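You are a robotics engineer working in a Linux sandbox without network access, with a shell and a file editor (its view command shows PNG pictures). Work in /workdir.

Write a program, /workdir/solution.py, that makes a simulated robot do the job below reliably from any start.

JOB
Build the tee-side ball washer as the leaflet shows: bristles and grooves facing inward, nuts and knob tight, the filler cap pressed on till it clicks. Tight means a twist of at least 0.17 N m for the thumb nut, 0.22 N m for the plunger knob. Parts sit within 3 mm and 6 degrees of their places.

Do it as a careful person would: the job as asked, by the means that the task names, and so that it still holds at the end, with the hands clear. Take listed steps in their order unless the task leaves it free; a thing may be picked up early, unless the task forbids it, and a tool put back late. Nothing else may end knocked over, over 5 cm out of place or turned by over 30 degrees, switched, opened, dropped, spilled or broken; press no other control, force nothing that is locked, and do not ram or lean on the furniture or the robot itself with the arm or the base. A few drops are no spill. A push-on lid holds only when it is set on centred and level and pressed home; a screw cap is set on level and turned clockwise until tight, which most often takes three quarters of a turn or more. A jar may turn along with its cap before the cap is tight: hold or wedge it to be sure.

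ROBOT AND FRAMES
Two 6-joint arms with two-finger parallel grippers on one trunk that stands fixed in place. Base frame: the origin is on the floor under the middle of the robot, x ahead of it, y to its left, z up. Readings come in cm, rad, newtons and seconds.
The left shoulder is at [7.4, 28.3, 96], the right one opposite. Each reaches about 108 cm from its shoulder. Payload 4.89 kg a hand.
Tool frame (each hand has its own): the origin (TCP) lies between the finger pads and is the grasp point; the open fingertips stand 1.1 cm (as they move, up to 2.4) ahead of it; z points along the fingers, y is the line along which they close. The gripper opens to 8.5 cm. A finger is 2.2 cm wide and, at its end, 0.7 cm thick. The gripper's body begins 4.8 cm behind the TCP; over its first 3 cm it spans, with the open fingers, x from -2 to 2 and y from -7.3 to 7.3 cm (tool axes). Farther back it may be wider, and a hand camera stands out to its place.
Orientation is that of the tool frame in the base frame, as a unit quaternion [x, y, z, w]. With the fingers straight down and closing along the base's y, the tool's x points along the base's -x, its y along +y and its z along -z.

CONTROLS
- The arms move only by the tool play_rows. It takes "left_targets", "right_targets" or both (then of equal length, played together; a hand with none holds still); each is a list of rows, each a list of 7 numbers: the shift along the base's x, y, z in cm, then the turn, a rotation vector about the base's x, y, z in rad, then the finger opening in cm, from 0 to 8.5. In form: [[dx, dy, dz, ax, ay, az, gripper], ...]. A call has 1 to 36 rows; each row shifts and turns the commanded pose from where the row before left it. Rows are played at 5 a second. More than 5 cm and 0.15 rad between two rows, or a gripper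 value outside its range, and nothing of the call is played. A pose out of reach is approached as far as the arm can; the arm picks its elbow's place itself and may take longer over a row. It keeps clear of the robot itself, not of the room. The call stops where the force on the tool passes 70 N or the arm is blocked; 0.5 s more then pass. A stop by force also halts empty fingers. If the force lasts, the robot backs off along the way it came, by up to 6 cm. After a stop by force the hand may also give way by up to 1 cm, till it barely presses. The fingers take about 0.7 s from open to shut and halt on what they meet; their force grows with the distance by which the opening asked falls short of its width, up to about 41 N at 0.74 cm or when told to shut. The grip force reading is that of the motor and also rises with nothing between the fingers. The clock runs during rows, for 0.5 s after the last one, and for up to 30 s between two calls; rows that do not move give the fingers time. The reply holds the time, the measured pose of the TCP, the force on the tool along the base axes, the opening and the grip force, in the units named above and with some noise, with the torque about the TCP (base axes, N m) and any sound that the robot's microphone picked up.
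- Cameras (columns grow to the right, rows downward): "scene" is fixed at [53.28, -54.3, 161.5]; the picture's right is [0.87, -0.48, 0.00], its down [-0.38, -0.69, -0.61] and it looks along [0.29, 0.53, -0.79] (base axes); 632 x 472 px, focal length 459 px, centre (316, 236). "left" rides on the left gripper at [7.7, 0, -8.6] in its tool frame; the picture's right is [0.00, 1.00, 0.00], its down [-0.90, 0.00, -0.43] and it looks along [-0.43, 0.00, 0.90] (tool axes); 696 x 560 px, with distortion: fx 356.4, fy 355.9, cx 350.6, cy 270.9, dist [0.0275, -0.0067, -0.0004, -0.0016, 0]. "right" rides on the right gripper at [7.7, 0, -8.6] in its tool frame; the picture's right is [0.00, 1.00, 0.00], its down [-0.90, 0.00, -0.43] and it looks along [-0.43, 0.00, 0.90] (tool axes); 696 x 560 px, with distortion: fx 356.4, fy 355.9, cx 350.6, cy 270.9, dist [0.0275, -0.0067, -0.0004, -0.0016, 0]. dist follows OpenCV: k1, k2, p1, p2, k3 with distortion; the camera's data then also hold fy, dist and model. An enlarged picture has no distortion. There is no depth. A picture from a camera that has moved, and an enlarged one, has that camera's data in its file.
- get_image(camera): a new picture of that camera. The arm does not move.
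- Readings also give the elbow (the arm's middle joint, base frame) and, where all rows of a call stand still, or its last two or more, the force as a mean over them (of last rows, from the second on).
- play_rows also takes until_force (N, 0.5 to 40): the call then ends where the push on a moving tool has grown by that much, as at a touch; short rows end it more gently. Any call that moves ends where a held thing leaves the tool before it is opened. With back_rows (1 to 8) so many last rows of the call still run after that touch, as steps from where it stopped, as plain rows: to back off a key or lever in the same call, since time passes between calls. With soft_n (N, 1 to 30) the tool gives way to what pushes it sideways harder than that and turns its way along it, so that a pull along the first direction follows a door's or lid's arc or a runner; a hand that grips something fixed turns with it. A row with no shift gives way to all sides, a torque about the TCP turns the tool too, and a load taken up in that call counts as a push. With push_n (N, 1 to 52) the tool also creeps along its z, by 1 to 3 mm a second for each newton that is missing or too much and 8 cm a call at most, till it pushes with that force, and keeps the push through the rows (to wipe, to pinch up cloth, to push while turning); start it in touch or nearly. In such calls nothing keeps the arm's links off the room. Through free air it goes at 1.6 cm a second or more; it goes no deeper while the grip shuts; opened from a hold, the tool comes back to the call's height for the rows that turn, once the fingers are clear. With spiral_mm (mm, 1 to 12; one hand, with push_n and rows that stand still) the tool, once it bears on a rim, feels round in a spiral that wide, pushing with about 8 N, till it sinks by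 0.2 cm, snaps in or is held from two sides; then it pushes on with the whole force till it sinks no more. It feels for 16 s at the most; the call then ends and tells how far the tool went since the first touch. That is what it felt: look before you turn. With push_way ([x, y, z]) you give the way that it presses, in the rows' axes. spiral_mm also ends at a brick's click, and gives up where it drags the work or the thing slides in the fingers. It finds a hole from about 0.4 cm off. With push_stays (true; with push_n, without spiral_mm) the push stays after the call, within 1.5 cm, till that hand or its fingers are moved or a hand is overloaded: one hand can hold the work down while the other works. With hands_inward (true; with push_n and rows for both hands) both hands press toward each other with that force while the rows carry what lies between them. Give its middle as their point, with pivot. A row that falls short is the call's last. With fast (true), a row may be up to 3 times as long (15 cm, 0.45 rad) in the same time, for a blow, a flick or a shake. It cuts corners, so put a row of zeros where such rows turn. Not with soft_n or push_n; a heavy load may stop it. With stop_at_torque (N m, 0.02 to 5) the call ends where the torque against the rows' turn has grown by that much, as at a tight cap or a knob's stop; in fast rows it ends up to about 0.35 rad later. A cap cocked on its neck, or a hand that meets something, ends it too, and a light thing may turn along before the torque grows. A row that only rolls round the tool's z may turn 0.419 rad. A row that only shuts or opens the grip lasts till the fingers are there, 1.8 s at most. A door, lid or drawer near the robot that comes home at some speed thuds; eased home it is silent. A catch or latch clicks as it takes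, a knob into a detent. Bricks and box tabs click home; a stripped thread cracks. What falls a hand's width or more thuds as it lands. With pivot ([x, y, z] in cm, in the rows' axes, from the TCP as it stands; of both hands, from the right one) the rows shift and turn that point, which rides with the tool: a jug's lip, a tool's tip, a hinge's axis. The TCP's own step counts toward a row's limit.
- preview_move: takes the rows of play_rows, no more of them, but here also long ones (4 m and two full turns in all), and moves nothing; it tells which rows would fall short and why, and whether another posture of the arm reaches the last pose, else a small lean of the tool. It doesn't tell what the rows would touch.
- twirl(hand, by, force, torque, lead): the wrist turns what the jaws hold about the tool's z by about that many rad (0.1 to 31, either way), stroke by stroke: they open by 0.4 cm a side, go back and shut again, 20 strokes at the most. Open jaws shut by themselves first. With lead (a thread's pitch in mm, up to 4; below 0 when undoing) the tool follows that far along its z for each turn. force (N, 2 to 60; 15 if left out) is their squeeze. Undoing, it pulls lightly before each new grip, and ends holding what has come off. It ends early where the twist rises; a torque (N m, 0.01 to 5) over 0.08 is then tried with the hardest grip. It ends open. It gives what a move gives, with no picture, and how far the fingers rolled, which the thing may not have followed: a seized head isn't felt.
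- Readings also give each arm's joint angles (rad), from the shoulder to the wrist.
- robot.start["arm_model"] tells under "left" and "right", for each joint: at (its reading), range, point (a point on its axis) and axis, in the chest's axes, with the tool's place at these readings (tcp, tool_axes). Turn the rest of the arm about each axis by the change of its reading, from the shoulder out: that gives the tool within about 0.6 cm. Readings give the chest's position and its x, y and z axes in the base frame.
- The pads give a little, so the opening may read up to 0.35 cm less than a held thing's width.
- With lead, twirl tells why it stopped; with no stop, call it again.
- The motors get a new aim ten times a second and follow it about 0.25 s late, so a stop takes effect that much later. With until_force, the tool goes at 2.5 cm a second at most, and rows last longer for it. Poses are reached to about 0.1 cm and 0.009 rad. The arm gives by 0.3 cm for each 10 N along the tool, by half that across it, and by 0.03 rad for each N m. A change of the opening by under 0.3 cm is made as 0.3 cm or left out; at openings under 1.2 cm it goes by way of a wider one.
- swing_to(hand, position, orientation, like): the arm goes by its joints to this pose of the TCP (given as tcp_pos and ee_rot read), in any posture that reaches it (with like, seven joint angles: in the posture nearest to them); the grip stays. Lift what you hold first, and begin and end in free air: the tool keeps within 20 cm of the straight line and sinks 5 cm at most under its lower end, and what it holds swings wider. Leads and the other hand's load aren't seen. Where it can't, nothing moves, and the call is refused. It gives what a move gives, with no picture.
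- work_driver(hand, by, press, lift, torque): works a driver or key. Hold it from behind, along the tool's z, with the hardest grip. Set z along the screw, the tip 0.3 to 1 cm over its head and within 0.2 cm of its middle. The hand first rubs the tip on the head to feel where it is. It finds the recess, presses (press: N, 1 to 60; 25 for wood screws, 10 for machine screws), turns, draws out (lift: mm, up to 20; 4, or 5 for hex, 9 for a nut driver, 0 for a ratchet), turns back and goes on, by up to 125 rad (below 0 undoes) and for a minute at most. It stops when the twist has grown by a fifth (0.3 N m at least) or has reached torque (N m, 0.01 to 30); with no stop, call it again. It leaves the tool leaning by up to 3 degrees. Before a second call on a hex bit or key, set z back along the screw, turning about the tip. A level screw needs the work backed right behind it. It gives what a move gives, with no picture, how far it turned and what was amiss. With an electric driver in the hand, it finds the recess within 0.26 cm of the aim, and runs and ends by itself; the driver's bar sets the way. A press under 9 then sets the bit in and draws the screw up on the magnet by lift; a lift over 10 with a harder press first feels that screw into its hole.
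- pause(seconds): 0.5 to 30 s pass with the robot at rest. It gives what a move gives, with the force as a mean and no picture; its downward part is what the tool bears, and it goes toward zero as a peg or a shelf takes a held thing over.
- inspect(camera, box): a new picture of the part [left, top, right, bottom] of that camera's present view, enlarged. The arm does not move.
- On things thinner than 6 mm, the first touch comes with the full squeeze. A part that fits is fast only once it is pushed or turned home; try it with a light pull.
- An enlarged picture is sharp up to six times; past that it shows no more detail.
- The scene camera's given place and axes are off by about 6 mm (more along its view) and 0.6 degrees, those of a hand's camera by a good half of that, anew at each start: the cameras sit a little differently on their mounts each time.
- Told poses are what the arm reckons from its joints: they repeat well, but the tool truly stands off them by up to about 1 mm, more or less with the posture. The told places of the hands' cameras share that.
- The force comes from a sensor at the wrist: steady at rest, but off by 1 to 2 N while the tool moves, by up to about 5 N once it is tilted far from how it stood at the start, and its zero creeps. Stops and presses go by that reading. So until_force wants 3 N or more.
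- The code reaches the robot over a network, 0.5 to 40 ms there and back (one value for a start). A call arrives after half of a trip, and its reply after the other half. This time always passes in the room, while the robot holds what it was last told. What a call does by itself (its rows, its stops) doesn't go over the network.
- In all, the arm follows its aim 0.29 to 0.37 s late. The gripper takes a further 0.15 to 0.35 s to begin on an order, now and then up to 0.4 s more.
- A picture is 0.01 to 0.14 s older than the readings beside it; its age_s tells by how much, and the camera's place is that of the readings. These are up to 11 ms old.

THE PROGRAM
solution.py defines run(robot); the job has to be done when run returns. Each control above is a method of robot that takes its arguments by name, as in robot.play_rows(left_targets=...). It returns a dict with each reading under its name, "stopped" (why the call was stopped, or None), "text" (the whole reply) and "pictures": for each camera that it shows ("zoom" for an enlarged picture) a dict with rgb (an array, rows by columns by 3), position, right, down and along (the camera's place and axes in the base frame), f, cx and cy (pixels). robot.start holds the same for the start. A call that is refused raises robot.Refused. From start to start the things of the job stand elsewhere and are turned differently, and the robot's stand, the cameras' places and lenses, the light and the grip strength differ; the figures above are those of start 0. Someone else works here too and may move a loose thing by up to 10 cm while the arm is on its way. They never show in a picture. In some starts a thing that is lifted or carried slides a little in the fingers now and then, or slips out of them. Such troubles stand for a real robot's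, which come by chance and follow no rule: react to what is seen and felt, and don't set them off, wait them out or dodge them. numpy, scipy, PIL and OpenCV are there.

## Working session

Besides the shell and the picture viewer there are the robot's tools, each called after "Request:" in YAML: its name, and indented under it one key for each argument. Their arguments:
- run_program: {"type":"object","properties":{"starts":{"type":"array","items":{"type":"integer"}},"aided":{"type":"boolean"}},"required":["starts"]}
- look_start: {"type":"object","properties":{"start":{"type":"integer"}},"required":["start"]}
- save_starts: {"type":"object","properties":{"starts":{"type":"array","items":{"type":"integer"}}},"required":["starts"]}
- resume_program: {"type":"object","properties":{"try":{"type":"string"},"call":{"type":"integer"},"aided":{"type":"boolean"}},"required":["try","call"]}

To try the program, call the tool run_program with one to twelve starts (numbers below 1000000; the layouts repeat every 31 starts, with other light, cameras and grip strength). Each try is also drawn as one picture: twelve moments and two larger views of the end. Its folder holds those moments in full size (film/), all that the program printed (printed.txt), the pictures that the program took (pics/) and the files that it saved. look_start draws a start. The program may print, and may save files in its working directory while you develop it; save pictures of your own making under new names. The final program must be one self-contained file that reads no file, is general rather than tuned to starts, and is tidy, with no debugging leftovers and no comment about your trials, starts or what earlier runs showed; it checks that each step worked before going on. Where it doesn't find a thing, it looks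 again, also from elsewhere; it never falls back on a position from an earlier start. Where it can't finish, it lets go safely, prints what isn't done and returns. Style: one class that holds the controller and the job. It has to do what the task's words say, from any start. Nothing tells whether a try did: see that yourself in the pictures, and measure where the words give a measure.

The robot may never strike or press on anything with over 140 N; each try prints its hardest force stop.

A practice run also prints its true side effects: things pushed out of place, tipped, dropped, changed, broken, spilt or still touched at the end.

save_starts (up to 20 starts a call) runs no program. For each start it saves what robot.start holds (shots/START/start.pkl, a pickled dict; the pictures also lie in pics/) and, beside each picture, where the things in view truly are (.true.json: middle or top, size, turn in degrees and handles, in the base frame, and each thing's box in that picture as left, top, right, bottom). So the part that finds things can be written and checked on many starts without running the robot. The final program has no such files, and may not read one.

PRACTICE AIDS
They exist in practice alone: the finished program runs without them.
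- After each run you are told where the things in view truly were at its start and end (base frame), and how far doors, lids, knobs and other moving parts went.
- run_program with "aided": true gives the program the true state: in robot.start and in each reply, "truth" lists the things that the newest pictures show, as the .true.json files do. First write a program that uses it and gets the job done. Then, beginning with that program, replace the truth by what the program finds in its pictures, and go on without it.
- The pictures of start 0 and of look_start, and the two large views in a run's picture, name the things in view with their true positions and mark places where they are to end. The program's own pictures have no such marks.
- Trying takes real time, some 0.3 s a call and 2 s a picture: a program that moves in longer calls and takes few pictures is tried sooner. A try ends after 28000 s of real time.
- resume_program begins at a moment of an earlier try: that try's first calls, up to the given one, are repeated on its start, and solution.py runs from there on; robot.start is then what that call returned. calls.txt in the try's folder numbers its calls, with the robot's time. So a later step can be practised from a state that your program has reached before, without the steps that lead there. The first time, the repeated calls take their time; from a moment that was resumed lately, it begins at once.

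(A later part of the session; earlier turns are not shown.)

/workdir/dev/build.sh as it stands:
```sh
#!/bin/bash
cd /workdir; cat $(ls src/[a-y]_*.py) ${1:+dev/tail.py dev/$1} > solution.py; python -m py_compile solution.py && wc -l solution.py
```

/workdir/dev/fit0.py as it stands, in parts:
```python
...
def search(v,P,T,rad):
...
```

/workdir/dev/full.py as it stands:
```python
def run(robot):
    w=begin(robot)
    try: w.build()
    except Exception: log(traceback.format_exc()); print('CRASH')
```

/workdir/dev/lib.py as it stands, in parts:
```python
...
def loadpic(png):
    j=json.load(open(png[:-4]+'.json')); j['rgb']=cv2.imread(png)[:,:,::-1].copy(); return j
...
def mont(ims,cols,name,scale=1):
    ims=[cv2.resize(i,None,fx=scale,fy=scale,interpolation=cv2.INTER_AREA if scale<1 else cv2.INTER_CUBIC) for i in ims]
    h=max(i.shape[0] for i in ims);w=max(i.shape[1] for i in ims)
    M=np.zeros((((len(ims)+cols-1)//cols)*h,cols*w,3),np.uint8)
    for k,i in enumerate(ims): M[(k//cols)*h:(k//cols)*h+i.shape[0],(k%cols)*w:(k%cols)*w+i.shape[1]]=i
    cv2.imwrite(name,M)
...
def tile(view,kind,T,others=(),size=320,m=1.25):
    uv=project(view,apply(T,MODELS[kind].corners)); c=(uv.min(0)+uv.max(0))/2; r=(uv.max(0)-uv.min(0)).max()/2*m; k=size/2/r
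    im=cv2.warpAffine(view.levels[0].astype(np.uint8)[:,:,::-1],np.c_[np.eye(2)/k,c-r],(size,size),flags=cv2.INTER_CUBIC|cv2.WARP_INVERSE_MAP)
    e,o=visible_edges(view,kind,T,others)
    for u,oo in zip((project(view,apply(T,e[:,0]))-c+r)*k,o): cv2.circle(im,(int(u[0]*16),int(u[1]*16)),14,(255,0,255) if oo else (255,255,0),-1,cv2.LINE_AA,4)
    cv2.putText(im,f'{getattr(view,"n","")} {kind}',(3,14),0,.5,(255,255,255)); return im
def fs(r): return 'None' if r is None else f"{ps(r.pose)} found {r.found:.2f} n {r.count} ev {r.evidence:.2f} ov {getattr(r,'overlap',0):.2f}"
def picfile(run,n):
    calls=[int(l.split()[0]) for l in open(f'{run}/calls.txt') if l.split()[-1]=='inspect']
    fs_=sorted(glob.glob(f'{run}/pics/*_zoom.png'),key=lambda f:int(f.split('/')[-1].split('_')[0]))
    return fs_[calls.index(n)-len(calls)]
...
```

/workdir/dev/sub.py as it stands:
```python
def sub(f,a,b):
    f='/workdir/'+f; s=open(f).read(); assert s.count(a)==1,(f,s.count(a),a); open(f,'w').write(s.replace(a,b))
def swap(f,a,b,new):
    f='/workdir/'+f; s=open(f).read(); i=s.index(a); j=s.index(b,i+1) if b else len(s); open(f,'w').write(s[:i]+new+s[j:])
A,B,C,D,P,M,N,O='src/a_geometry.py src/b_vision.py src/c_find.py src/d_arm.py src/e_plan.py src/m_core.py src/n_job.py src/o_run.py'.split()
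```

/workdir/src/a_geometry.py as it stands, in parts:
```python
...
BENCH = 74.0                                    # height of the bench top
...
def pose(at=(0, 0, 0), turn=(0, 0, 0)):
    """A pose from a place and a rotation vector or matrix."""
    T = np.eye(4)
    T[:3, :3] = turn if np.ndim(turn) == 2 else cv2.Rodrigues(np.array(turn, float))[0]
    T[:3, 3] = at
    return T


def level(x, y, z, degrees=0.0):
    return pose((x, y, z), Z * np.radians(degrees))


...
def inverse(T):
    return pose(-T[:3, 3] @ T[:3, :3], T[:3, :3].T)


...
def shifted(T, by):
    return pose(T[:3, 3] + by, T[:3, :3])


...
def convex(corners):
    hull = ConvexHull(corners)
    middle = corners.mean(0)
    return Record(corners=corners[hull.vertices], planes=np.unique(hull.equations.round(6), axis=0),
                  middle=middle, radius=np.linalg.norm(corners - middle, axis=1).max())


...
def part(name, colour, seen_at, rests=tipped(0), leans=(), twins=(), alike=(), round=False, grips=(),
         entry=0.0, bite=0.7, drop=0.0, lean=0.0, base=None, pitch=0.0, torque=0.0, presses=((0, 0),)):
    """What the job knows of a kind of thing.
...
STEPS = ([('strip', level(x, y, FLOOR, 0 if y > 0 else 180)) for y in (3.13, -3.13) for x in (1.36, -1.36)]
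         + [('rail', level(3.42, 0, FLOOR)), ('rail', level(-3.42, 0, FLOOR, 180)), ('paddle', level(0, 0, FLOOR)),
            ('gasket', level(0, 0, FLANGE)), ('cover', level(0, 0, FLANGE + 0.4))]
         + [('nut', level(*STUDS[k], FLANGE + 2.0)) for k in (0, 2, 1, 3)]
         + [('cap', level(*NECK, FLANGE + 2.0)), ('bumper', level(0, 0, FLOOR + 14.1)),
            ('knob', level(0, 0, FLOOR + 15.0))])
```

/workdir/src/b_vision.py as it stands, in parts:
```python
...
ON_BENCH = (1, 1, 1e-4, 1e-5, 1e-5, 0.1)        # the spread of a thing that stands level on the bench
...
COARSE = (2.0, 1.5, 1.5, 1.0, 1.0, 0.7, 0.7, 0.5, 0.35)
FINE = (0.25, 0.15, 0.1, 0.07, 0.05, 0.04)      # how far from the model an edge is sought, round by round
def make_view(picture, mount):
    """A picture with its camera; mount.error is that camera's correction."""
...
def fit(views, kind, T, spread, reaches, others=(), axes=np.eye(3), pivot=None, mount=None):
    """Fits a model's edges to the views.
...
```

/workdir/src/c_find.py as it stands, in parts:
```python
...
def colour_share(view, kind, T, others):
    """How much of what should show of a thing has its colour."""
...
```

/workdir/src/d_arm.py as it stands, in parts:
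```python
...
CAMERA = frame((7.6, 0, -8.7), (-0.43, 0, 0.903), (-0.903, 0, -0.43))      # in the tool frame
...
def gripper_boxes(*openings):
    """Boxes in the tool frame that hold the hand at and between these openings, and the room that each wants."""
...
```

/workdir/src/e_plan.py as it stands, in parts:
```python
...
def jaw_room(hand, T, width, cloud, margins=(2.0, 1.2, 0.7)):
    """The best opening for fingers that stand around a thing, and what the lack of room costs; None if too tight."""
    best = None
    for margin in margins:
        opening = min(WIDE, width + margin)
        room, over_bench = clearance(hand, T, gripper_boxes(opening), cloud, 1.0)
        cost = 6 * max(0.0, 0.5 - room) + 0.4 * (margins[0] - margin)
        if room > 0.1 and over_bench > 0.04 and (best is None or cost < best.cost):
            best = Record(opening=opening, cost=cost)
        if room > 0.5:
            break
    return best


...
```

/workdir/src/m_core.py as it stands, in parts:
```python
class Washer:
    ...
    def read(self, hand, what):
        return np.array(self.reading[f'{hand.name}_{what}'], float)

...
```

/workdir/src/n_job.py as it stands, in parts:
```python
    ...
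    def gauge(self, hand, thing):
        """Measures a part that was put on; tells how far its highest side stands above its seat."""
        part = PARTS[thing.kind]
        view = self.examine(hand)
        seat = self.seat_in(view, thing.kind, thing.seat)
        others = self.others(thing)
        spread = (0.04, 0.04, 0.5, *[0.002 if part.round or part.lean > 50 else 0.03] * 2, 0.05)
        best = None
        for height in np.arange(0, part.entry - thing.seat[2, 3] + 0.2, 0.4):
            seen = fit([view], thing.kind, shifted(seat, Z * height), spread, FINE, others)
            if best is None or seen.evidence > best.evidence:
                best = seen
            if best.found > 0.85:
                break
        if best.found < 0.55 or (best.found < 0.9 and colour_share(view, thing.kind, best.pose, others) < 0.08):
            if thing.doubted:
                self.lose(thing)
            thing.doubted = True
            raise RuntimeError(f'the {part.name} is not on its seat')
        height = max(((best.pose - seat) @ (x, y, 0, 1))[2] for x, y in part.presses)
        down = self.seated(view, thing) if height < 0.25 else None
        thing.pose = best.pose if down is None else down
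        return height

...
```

```bash
cd /workdir && cat > dev/v20.py <<'EOF'
exec(open('/workdir/dev/lib.py').read())
run='runs/031_start1022'
m=Record(error=np.eye(4),bench=None)
V=[]
for n in (677,681,686,701,705):
    v=make_view(loadpic(f'{run}/pics/{n}_zoom.png'),m); v.n=n
    v.hidden=[([convex(c) for c in gripper_boxes(5.28).corners[5:]],v.told@inverse(CAMERA),0.06)]; V.append(v)
tub=level(72.45,3.72,BENCH,-143)
things=[Record(kind='tub',pose=tub)]+[Record(kind=k,pose=tub@s) for k,s in STEPS]
cover=[t for t in things if t.kind=='cover'][0]; knob=things[-1]
r=fit(V,'cover',cover.pose,ON_BENCH,(0.7,0.5,0.35)+FINE,[t for t in things if t is not cover],mount=m); print(fs(r),m.error[:3,3])
tub=r.pose@inverse(STEPS[8][1])
things=[Record(kind='tub',pose=tub)]+[Record(kind=k,pose=tub@s) for k,s in STEPS]; knob=things[-1]
m.bench=np.array([90,100,125.])
ims=[]
for v in V:
    for h in (0,0.4,0.8,1.2):
        s=fit([v],'knob',shifted(knob.pose,Z*h),(0.04,0.04,0.5,0.002,0.002,0.05),FINE,things[:-1])
        print(v.n,h,fs(s),(s.pose-knob.pose)[:3,3])
        if h==0: ims.append(tile(v,'knob',s.pose,things[:-1]))
    pad=things[7]; s=fit([v],'paddle',pad.pose,(0.1,0.1,1e-3,1e-4,1e-4,0.05),FINE,[t for t in things if t is not pad]); print('   paddle',fs(s),(s.pose-pad.pose)[:3,3])
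mont(ims,5,'/tmp/m.png')
EOF
python dev/v20.py
```

```text
[72.064  3.949 86.2  ] yaw -142.75 tilt 0.00 found 0.53 n 334 ev 0.04 ov 0.00 [-0.095 -0.633 -0.034]
677 0 [72.055  3.931 90.482] yaw -142.72 tilt 0.00 found 0.38 n 60 ev -0.12 ov 0.00 [-0.009 -0.017  0.082]
677 0.4 [72.071  3.98  90.831] yaw -142.78 tilt 0.00 found 0.36 n 61 ev -0.14 ov 0.00 [0.008 0.032 0.431]
677 0.8 [72.074  3.951 91.542] yaw -142.67 tilt 0.00 found 0.40 n 62 ev -0.10 ov 0.00 [0.011 0.002 1.142]
677 1.2 [72.071  3.951 91.552] yaw -142.66 tilt 0.00 found 0.40 n 62 ev -0.10 ov 0.00 [0.007 0.003 1.152]
   paddle [72.064  3.949 75.4  ] yaw -142.75 tilt 0.00 found 0.00 n 0 ev 0.00 ov 0.00 [0. 0. 0.]
681 0 [72.028  4.053 90.258] yaw -142.50 tilt 0.01 found 0.67 n 52 ev 0.15 ov 0.00 [-0.035  0.105 -0.142]
681 0.4 [72.075  3.958 90.538] yaw -142.77 tilt 0.00 found 0.43 n 65 ev -0.07 ov 0.00 [0.011 0.009 0.138]
681 0.8 [72.083  3.935 90.995] yaw -142.74 tilt 0.01 found 0.37 n 65 ev -0.14 ov 0.00 [ 0.02  -0.014  0.595]
681 1.2 [72.074  3.945 91.499] yaw -142.94 tilt 0.00 found 0.38 n 72 ev -0.15 ov 0.00 [ 0.011 -0.004  1.099]
   paddle [72.064  3.949 75.4  ] yaw -142.75 tilt 0.00 found 0.00 n 0 ev 0.00 ov 0.00 [0. 0. 0.]
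686 0 [72.     4.008 90.403] yaw -143.12 tilt 0.01 found 1.00 n 52 ev 0.43 ov 0.00 [-0.063  0.06   0.003]
686 0.4 [72.002  4.01  90.407] yaw -143.12 tilt 0.01 found 1.00 n 52 ev 0.43 ov 0.00 [-0.062  0.062  0.007]
686 0.8 [72.085  3.942 91.042] yaw -142.53 tilt 0.00 found 0.41 n 64 ev -0.10 ov 0.00 [ 0.022 -0.007  0.642]
686 1.2 [72.056  3.955 91.392] yaw -142.77 tilt 0.00 found 0.42 n 64 ev -0.08 ov 0.00 [-0.008  0.007  0.992]
   paddle [72.064  3.949 75.4  ] yaw -142.75 tilt 0.00 found 0.00 n 0 ev 0.00 ov 0.00 [0. 0. 0.]
701 0 [72.075  3.939 90.423] yaw -142.59 tilt 0.00 found 0.27 n 52 ev -0.20 ov 0.00 [ 0.011 -0.009  0.023]
701 0.4 [72.092  3.931 90.491] yaw -142.59 tilt 0.00 found 0.27 n 62 ev -0.23 ov 0.00 [ 0.028 -0.018  0.091]
701 0.8 [72.093  3.931 91.169] yaw -142.79 tilt 0.01 found 0.21 n 62 ev -0.30 ov 0.00 [ 0.029 -0.018  0.769]
701 1.2 [72.084  3.944 91.596] yaw -142.66 tilt 0.00 found 0.19 n 63 ev -0.33 ov 0.00 [ 0.021 -0.005  1.196]
   paddle [72.064  3.949 75.4  ] yaw -142.75 tilt 0.00 found 0.00 n 0 ev 0.00 ov 0.00 [0. 0. 0.]
705 0 [72.059  3.84  90.597] yaw -142.90 tilt 0.02 found 0.95 n 64 ev 0.48 ov 0.00 [-0.005 -0.109  0.197]
705 0.4 [72.057  3.84  90.601] yaw -142.90 tilt 0.02 found 0.95 n 64 ev 0.48 ov 0.00 [-0.007 -0.109  0.201]
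705 0.8 [72.053  3.913 90.935] yaw -142.89 tilt 0.01 found 0.40 n 65 ev -0.11 ov 0.00 [-0.011 -0.036  0.535]
705 1.2 [72.064  3.937 91.232] yaw -142.33 tilt 0.00 found 0.43 n 65 ev -0.07 ov 0.00 [ 0.    -0.012  0.832]
   paddle [72.064  3.949 75.4  ] yaw -142.75 tilt 0.00 found 0.00 n 0 ev 0.00 ov 0.00 [0. 0. 0.]
```

```bash
cd /workdir && cat > dev/v20.py <<'EOF'
exec(open('/workdir/dev/lib.py').read())
run='runs/031_start1022'
m=Record(error=np.eye(4),bench=None)
V=[]
for n in (677,681,686,701,705):
    v=make_view(loadpic(f'{run}/pics/{n}_zoom.png'),m); v.n=n
    v.hidden=[([convex(c) for c in gripper_boxes(5.28).corners[5:]],v.told@inverse(CAMERA),0.06)]; V.append(v)
tub=level(72.45,3.72,BENCH,-143)
things=[Record(kind='tub',pose=tub)]+[Record(kind=k,pose=tub@s) for k,s in STEPS]
cover=[t for t in things if t.kind=='cover'][0]; knob=things[-1]
r=fit(V,'cover',cover.pose,ON_BENCH,COARSE+FINE+FINE,[t for t in things if t is not cover],mount=m); print(fs(r),m.error[:3,3])
tub=r.pose@inverse(STEPS[8][1])
things=[Record(kind='tub',pose=tub)]+[Record(kind=k,pose=tub@s) for k,s in STEPS]; knob=things[-1]; cover=things[9]
m.bench=np.array([90,100,125.])
ims=[]
for v in V:
    c=fit([v],'cover',cover.pose,(0.3, 0.3, 0.04, 0.002, 0.002, 0.03), (0.4,) + FINE,[t for t in things if t is not cover]); print(v.n,'cover',fs(c))
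    K=c.pose@inverse(STEPS[8][1])@STEPS[-1][1]
    for h in (0,0.4,0.8,1.2):
        s=fit([v],'knob',shifted(K,Z*h),(0.04,0.04,0.5,0.002,0.002,0.05),FINE,things[:-1])
        print('   ',h,fs(s),(s.pose-K)[:3,3])
        if h==0: ims.append(tile(v,'knob',s.pose,things[:-1]))
    s=fit([v],'knob',K,(0.15,0.15,0.5,0.002,0.002,0.05),FINE,things[:-1]);print('    loose',fs(s),(s.pose-K)[:3,3])
mont(ims,5,'/tmp/m.png')
EOF
python dev/v20.py
```

```text
[72.483  3.812 86.2  ] yaw -142.57 tilt 0.00 found 0.62 n 319 ev 0.15 ov 0.00 [ 0.411 -0.545 -0.117]
677 cover [72.492  3.805 86.197] yaw -142.55 tilt 0.01 found 0.96 n 51 ev 0.47 ov 0.00
    0 [72.502  3.804 91.098] yaw -142.55 tilt 0.00 found 1.00 n 62 ev 0.52 ov 0.00 [ 0.01  -0.001  0.702]
    0.4 [72.5    3.805 91.104] yaw -142.54 tilt 0.00 found 1.00 n 62 ev 0.52 ov 0.00 [0.007 0.    0.707]
    0.8 [72.497  3.806 91.11 ] yaw -142.55 tilt 0.01 found 1.00 n 61 ev 0.51 ov 0.00 [0.004 0.001 0.713]
    1.2 [72.495  3.807 91.115] yaw -142.54 tilt 0.01 found 1.00 n 61 ev 0.51 ov 0.00 [0.002 0.002 0.719]
    loose [72.516  3.797 91.073] yaw -142.62 tilt 0.01 found 1.00 n 61 ev 0.51 ov 0.00 [ 0.023 -0.008  0.676]
681 cover [72.483  3.803 86.218] yaw -142.57 tilt 0.01 found 0.91 n 46 ev 0.37 ov 0.00
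    0 [72.484  3.863 90.753] yaw -142.78 tilt 0.01 found 0.94 n 64 ev 0.47 ov 0.00 [0.    0.059 0.335]
    0.4 [72.488  3.864 90.761] yaw -142.79 tilt 0.01 found 0.95 n 64 ev 0.48 ov 0.00 [0.004 0.06  0.343]
    0.8 [72.491  3.864 90.768] yaw -142.80 tilt 0.01 found 0.95 n 64 ev 0.48 ov 0.00 [0.007 0.06  0.35 ]
    1.2 [72.493  3.792 91.469] yaw -142.42 tilt 0.01 found 0.40 n 65 ev -0.11 ov 0.00 [ 0.009 -0.012  1.051]
    loose [72.514  3.874 90.805] yaw -142.79 tilt 0.01 found 0.95 n 64 ev 0.48 ov 0.00 [0.03  0.07  0.386]
686 cover [72.479  3.819 86.202] yaw -142.61 tilt 0.01 found 0.91 n 47 ev 0.37 ov 0.00
    0 [72.429  3.852 90.495] yaw -142.40 tilt 0.01 found 1.00 n 63 ev 0.53 ov 0.00 [-0.05   0.032  0.093]
    0.4 [72.431  3.855 90.499] yaw -142.41 tilt 0.01 found 1.00 n 63 ev 0.53 ov 0.00 [-0.049  0.035  0.098]
    0.8 [72.474  3.827 90.886] yaw -142.76 tilt 0.01 found 0.48 n 64 ev -0.02 ov 0.00 [-0.005  0.007  0.484]
    1.2 [72.485  3.812 91.505] yaw -142.76 tilt 0.01 found 0.44 n 64 ev -0.07 ov 0.00 [ 0.006 -0.008  1.104]
    loose [72.426  3.854 90.494] yaw -142.49 tilt 0.01 found 1.00 n 63 ev 0.53 ov 0.00 [-0.053  0.034  0.093]
701 cover [72.704  3.59  86.204] yaw -142.55 tilt 0.01 found 0.41 n 75 ev -0.15 ov 0.00
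    0 [72.727  3.582 90.33 ] yaw -142.88 tilt 0.01 found 0.71 n 52 ev 0.18 ov 0.00 [ 0.023 -0.008 -0.074]
    0.4 [72.73   3.584 90.342] yaw -142.88 tilt 0.01 found 0.71 n 52 ev 0.18 ov 0.00 [ 0.026 -0.006 -0.062]
    0.8 [72.732  3.561 91.341] yaw -142.66 tilt 0.01 found 0.32 n 62 ev -0.18 ov 0.00 [ 0.027 -0.029  0.938]
    1.2 [72.734  3.564 91.351] yaw -142.66 tilt 0.01 found 0.32 n 62 ev -0.18 ov 0.00 [ 0.029 -0.026  0.947]
    loose [72.959  3.742 90.812] yaw -142.56 tilt 0.01 found 0.98 n 61 ev 0.49 ov 0.00 [0.254 0.152 0.408]
705 cover [72.376  3.776 86.209] yaw -142.44 tilt 0.01 found 0.36 n 66 ev -0.15 ov 0.00
    0 [72.369  3.806 90.365] yaw -142.53 tilt 0.01 found 0.23 n 52 ev -0.23 ov 0.00 [-0.007  0.03  -0.044]
    0.4 [72.369  3.809 90.686] yaw -142.32 tilt 0.00 found 0.34 n 64 ev -0.17 ov 0.00 [-0.006  0.033  0.277]
    0.8 [72.37   3.776 91.056] yaw -142.42 tilt 0.01 found 0.31 n 65 ev -0.21 ov 0.00 [-0.005 -0.     0.647]
    1.2 [72.368  3.791 91.342] yaw -142.50 tilt 0.00 found 0.29 n 65 ev -0.23 ov 0.00 [-0.008  0.015  0.933]
    loose [72.384  3.907 90.403] yaw -142.57 tilt 0.01 found 0.35 n 52 ev -0.13 ov 0.00 [ 0.008  0.131 -0.006]
```

```bash
cd /workdir && cat >> dev/v20.py <<'EOF'
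print()
v=V[2]; pad=things[7]
for up in (0,0.1,0.2,0.33,0.5,0.7):
    knob.pose=shifted(tub@STEPS[-1][1],Z*up)
    s=fit([v],'paddle',pad.pose,(0.1,0.1,1e-3,1e-4,1e-4,0.05),FINE,[t for t in things if t is not pad]); print(up,'paddle',fs(s),(s.pose-pad.pose)[:3,3])
K=tub@STEPS[-1][1]
print('colour',colour_share(v,'knob',K,things[:-1]))
for dx in (-0.2,-0.1,0,0.1,0.2):
    print([round(max(fit([v],'knob',shifted(K,(dx,dy,h)),(0.04,0.04,0.5,0.002,0.002,0.05),FINE,things[:-1]).found for h in (0,0.4,0.8,1.2)),2) for dy in (-0.2,-0.1,0,0.1,0.2)])
EOF
python dev/v20.py | tail -13; grep -h -B8 "gauge knob" runs/028_start2[2-5]/log.txt | grep "fit paddle" | head -20
```

```text
0 paddle [72.483  3.812 75.4  ] yaw -142.57 tilt 0.00 found 0.00 n 0 ev 0.00 ov 0.00 [0. 0. 0.]
0.1 paddle [72.483  3.812 75.4  ] yaw -142.57 tilt 0.00 found 0.00 n 0 ev 0.00 ov 0.00 [0. 0. 0.]
0.2 paddle [72.483  3.812 75.4  ] yaw -142.57 tilt 0.00 found 0.00 n 0 ev 0.00 ov 0.00 [0. 0. 0.]
0.33 paddle [72.483  3.812 75.4  ] yaw -142.57 tilt 0.00 found 0.00 n 0 ev 0.00 ov 0.00 [0. 0. 0.]
0.5 paddle [72.483  3.812 75.4  ] yaw -142.57 tilt 0.00 found 0.00 n 0 ev 0.00 ov 0.00 [0. 0. 0.]
0.7 paddle [72.483  3.812 75.4  ] yaw -142.57 tilt 0.00 found 0.00 n 0 ev 0.00 ov 0.00 [0. 0. 0.]
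colour 0.8585558533668518
[0.69, 0.92, 1.0, 1.0, 1.0]
[0.79, 1.0, 1.0, 1.0, 1.0]
[0.77, 1.0, 1.0, 1.0, 1.0]
[0.46, 0.45, 1.0, 1.0, 0.98]
[0.45, 0.52, 0.48, 0.48, 0.48]
[671 1840s/2925]    fit paddle 671 [76.77  3.85 75.4 ] y139.2 f1.00 n14 d [0.03 0.01 0.  ] [-0.  0.  0.]
[680 1853s/2946]    fit paddle 680 [76.73  3.85 75.4 ] y139.0 f0.00 n0 d [0. 0. 0.] [0. 0. 0.]
[687 1916s/3093]    fit paddle 687 [76.76  3.85 75.4 ] y139.1 f0.00 n0 d [0. 0. 0.] [0. 0. 0.]
[691 1983s/3249]    fit paddle 691 [76.73  3.85 75.4 ] y139.1 f0.00 n0 d [0. 0. 0.] [0. 0. 0.]
[698 2037s/3381]    fit paddle 698 [76.73  3.85 75.4 ] y139.1 f0.00 n0 d [0. 0. 0.] [0. 0. 0.]
[555 1657s/2568]    fit paddle 555 [69.06  7.25 75.4 ] y-86.2 f1.00 n14 d [-0.11  0.03 -0.  ] [-0. -0.  0.]
[567 1673s/2593]    fit paddle 567 [69.21  7.23 75.4 ] y-86.1 f0.00 n0 d [0. 0. 0.] [0. 0. 0.]
[571 1737s/2743]    fit paddle 571 [69.19  7.23 75.4 ] y-86.2 f0.00 n0 d [0. 0. 0.] [0. 0. 0.]
[575 1806s/2902]    fit paddle 575 [69.18  7.23 75.4 ] y-86.2 f0.00 n0 d [0. 0. 0.] [0. 0. 0.]
[579 1859s/3030]    fit paddle 579 [69.19  7.24 75.4 ] y-86.1 f0.00 n0 d [0. 0. 0.] [0. 0. 0.]
[503 1579s/2550]    fit paddle 503 [72.66  3.19 75.4 ] y1.1 f1.00 n14 d [ 0.02 -0.07 -0.  ] [ 0.  0. -0.]
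[512 1592s/2572]    fit paddle 512 [72.64  3.24 75.4 ] y1.1 f0.00 n0 d [0. 0. 0.] [0. 0. 0.]
[517 1655s/2720]    fit paddle 517 [72.63  3.27 75.4 ] y1.1 f0.00 n0 d [0. 0. 0.] [0. 0. 0.]
[521 1725s/2884]    fit paddle 521 [72.62  3.31 75.4 ] y1.0 f0.00 n0 d [0. 0. 0.] [0. 0. 0.]
[525 1778s/3009]    fit paddle 525 [72.59  3.27 75.4 ] y1.1 f0.00 n0 d [0. 0. 0.] [0. 0. 0.]
```

```bash
cd /workdir && cat > dev/seq.py <<'EOF'
import sys,re,glob
for d in sorted(glob.glob(sys.argv[1])):
    L=[l.split() for l in open(d+'/calls.txt') if l[0].isdigit()]
    s=''.join(l[3][0] for l in L)
    print(d,[ (m.start()+1,L[m.start()][1]) for m in re.finditer('piipii',s)], open(d+'/printed.txt').read().replace('\n',' | ')[:200])
EOF
python dev/seq.py 'runs/031*'
```

```text
runs/031_start1014 [(1, '3.0'), (392, '1219.1')] Trouble: the thumb nut is not where it was | The ball washer is built. | 
runs/031_start1015 [(1, '2.4'), (366, '1005.6'), (577, '1678.9'), (604, '1720.9')] Trouble: stopped in row 5 (right hand): the held thing left the tool; the commanded pose is now the measured one | Trouble: the knob is not where it was | Trouble: stopped in row 8 (right hand): the h
runs/031_start1018 [(1, '2.6'), (44, '95.8')] Trouble: the thumb nut is not where it was | The ball washer is built. | 
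runs/031_start1022 [(1, '2.5'), (255, '507.9'), (628, '1890.0')] Trouble: the tub is not where it was | Trouble: the knob is not on its seat | The ball washer is built. | 
```

```bash
cd /workdir && sed -n 236,256p runs/031_start1022/calls.txt | tr '\n' ';'; cat > /tmp/p.py <<'EOF'
exec(open('/workdir/dev/lib.py').read())
run='runs/031_start1022'
calls=[int(l.split()[0]) for l in open(f'{run}/calls.txt') if l.split()[-1]=='inspect']
cs=[c for c in calls if 232<c<255]
print(cs)
mont([cv2.putText(cv2.imread(picfile(run,c)),str(c),(5,30),0,1,(0,255,255),2) for c in cs],3,'/tmp/m.png',0.7)
EOF
python /tmp/p.py
```

```text
236 476.4 s play_rows;237 476.4 s inspect;238 478.4 s play_rows;239 478.4 s inspect;240 485.1 s play_rows;241 485.1 s inspect;242 487.8 s play_rows;243 488.9 s play_rows;244 489.9 s play_rows;245 491.0 s play_rows;246 492.5 s play_rows;247 493.7 s play_rows;248 493.8 s inspect;249 500.8 s play_rows;250 500.9 s inspect;251 501.7 s inspect;252 502.6 s play_rows;253 504.1 s play_rows;254 504.9 s play_rows;255 507.9 s play_rows;256 507.9 s inspect;[234, 237, 239, 241, 248, 250, 251]
```

View /tmp/m.png

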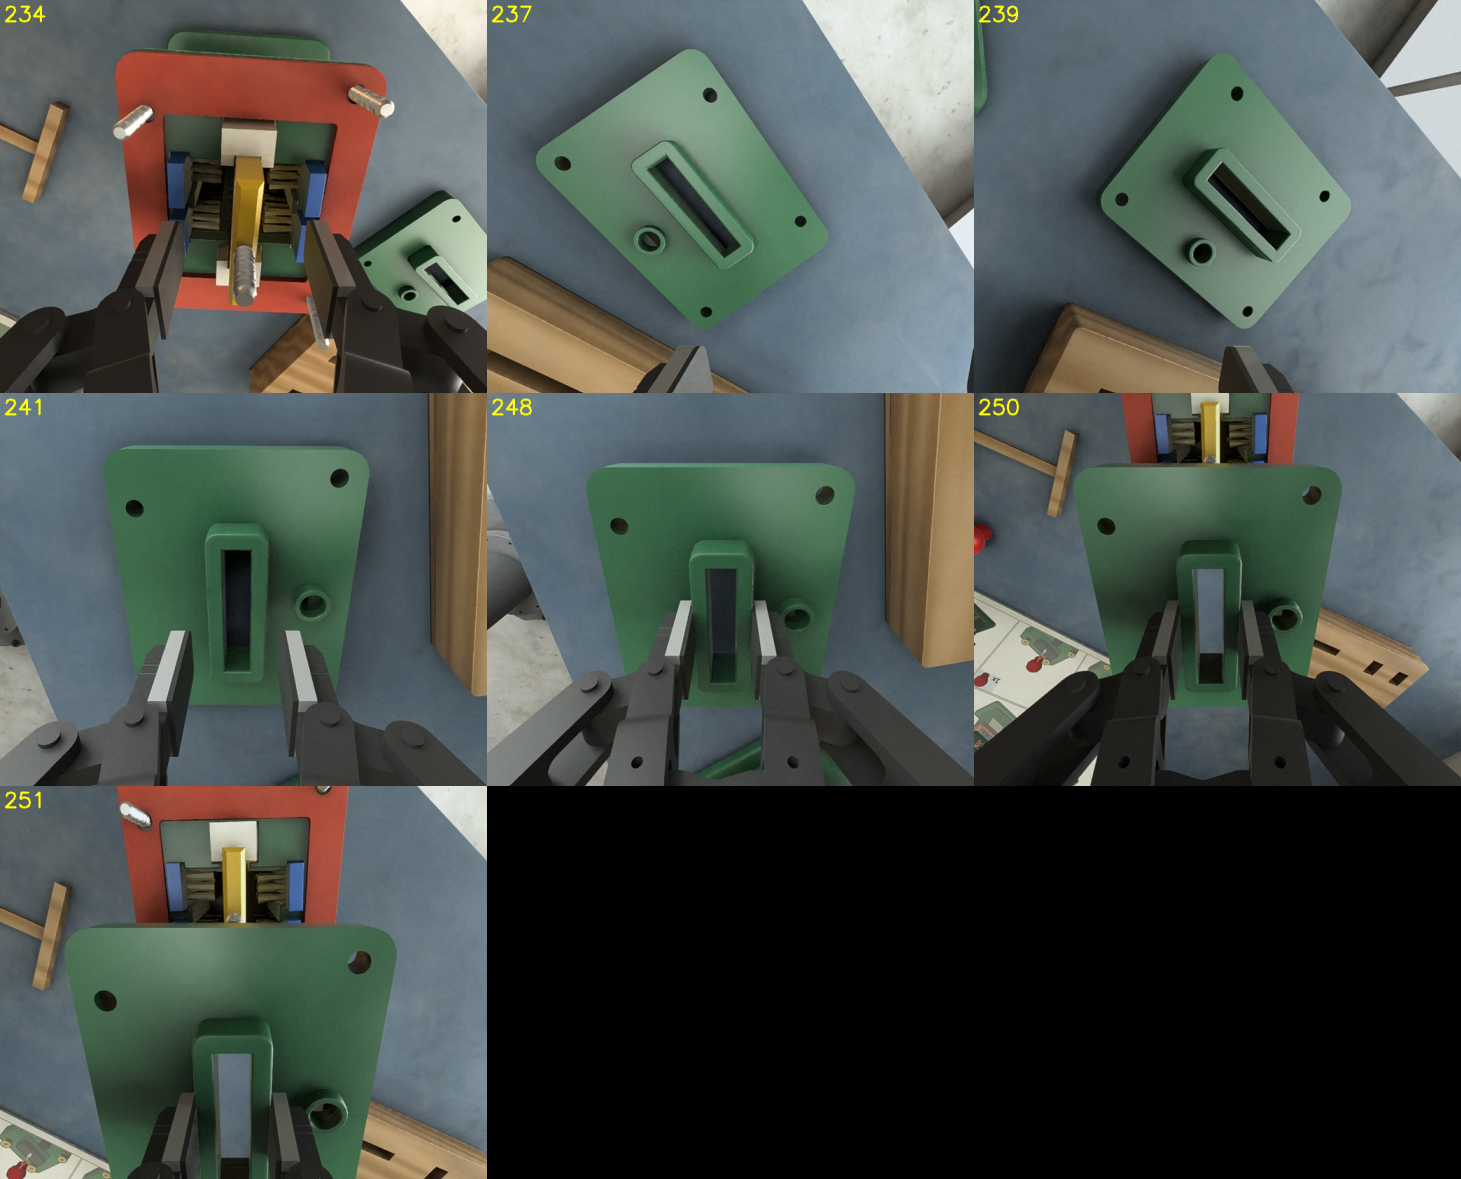

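```bash
cd /workdir && python - <<'EOF'
import re,glob,collections
res=collections.defaultdict(list)
for d in sorted(glob.glob('runs/02[68]_*')):
    lines=open(d+'/log.txt').read().split('\n'); step=None
    for i,l in enumerate(lines):
        m=re.search(r'STEP (\w+)',l)
        if m: step=m.group(1)
        mm=re.search(r'fit (tub|cover) (\d+) .* f([\d.]+) n(\d+) d \[(.*?)\]',l)
        if mm and step and (mm.group(1)=='tub' or step!='cover'):
            held='load' in lines[i-1]
            res[step,held].append((float(mm.group(3)),int(mm.group(4)),d[5:]+':'+mm.group(2)))
for k,v in res.items():
    v=sorted(v); print(k,len(v),[x[:2] for x in v[:6]],'median',v[len(v)//2][:2],'min n',min(x[1] for x in v), v[0][2])
EOF
```

```text
('strip', True) 88 [(0.79, 256), (0.8, 245), (0.82, 215), (0.82, 256), (0.83, 223), (0.83, 230)] median (0.88, 238) min n 128 026_start11:75
('strip', False) 88 [(0.76, 217), (0.77, 222), (0.82, 226), (0.83, 223), (0.83, 227), (0.85, 224)] median (0.91, 222) min n 201 026_start11:84
('rail', True) 44 [(0.77, 234), (0.77, 236), (0.77, 264), (0.82, 233), (0.82, 234), (0.83, 259)] median (0.89, 244) min n 215 028_start29:138
('rail', False) 46 [(0.8, 215), (0.8, 238), (0.83, 236), (0.84, 226), (0.84, 231), (0.85, 233)] median (0.9, 226) min n 166 028_start30:209
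('paddle', True) 22 [(0.75, 250), (0.8, 251), (0.8, 253), (0.8, 253), (0.84, 249), (0.84, 252)] median (0.88, 252) min n 244 028_start30:237
('paddle', False) 22 [(0.69, 185), (0.84, 180), (0.85, 180), (0.85, 185), (0.85, 193), (0.86, 175)] median (0.91, 185) min n 175 028_start30:250
('gasket', True) 22 [(0.79, 34), (0.85, 189), (0.86, 155), (0.86, 228), (0.87, 193), (0.87, 226)] median (0.92, 189) min n 34 028_start22:237
('gasket', False) 22 [(0.64, 94), (0.76, 95), (0.78, 104), (0.81, 181), (0.82, 122), (0.83, 98)] median (0.89, 92) min n 92 028_start25:243
('cover', True) 22 [(0.82, 28), (0.82, 68), (0.84, 75), (0.85, 78), (0.86, 29), (0.88, 72)] median (0.94, 71) min n 4 028_start27:269
('cover', False) 22 [(0.71, 56), (0.77, 75), (0.79, 73), (0.8, 61), (0.8, 76), (0.81, 79)] median (0.85, 53) min n 53 028_start30:298
('nut', True) 87 [(0.62, 64), (0.69, 154), (0.73, 166), (0.75, 106), (0.77, 35), (0.77, 114)] median (0.87, 164) min n 35 028_start29:387
('nut', False) 350 [(0.67, 117), (0.71, 65), (0.71, 135), (0.72, 123), (0.72, 138), (0.73, 135)] median (0.89, 139) min n 34 028_start24:468
('cap', True) 20 [(0.74, 80), (0.77, 82), (0.78, 149), (0.8, 92), (0.8, 142), (0.81, 115)] median (0.84, 101) min n 76 028_start24:500
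('cap', False) 100 [(0.65, 116), (0.71, 72), (0.72, 116), (0.73, 81), (0.76, 67), (0.76, 112)] median (0.86, 115) min n 54 028_start7:584
('bumper', True) 20 [(0.77, 81), (0.77, 110), (0.78, 80), (0.8, 70), (0.82, 84), (0.83, 83)] median (0.88, 84) min n 69 028_start27:505
('bumper', False) 20 [(0.79, 39), (0.82, 57), (0.86, 66), (0.88, 40), (0.9, 42), (0.91, 56)] median (0.94, 65) min n 37 026_start18:440
('knob', True) 20 [(0.88, 75), (0.9, 61), (0.91, 54), (0.91, 58), (0.92, 71), (0.92, 74)] median (0.96, 50) min n 43 026_start18:453
('knob', False) 80 [(0.72, 61), (0.85, 52), (0.85, 73), (0.86, 59), (0.86, 59), (0.86, 66)] median (0.93, 59) min n 34 028_start13:653
```

```bash
cd /workdir && cat > /tmp/e2.py <<'EOF'
import sys; sys.path.insert(0,'dev')
from sub import *
sub(N, '''        best = None
        for height in np.arange(0, part.entry - thing.seat[2, 3] + 0.2, 0.4):
            seen = fit([view], thing.kind, shifted(seat, Z * height), spread, FINE, others)
''', '''        play = [0.15 * side * axis for axis in (X, Y) for side in (1, -1)] if part.base else []
        heights, best = np.arange(0, part.entry - thing.seat[2, 3] + 0.2, 0.4), None
        for shift in (aside + Z * height for aside in [0 * Z, *play] for height in heights):
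            seen = fit([view], thing.kind, shifted(seat, shift), spread, FINE, others)
''')
sub(N, '''        thing.pose = best.pose if down is None else down
''', '''        thing.pose, thing.doubted = best.pose if down is None else down, False
''')
EOF
python /tmp/e2.py && dev/build.sh full.py && awk 'length>120' src/*.py; python -c "print([1023+k for k in range(12)])"
```

```text
2197 solution.py
[1023, 1024, 1025, 1026, 1027, 1028, 1029, 1030, 1031, 1032, 1033, 1034]
```

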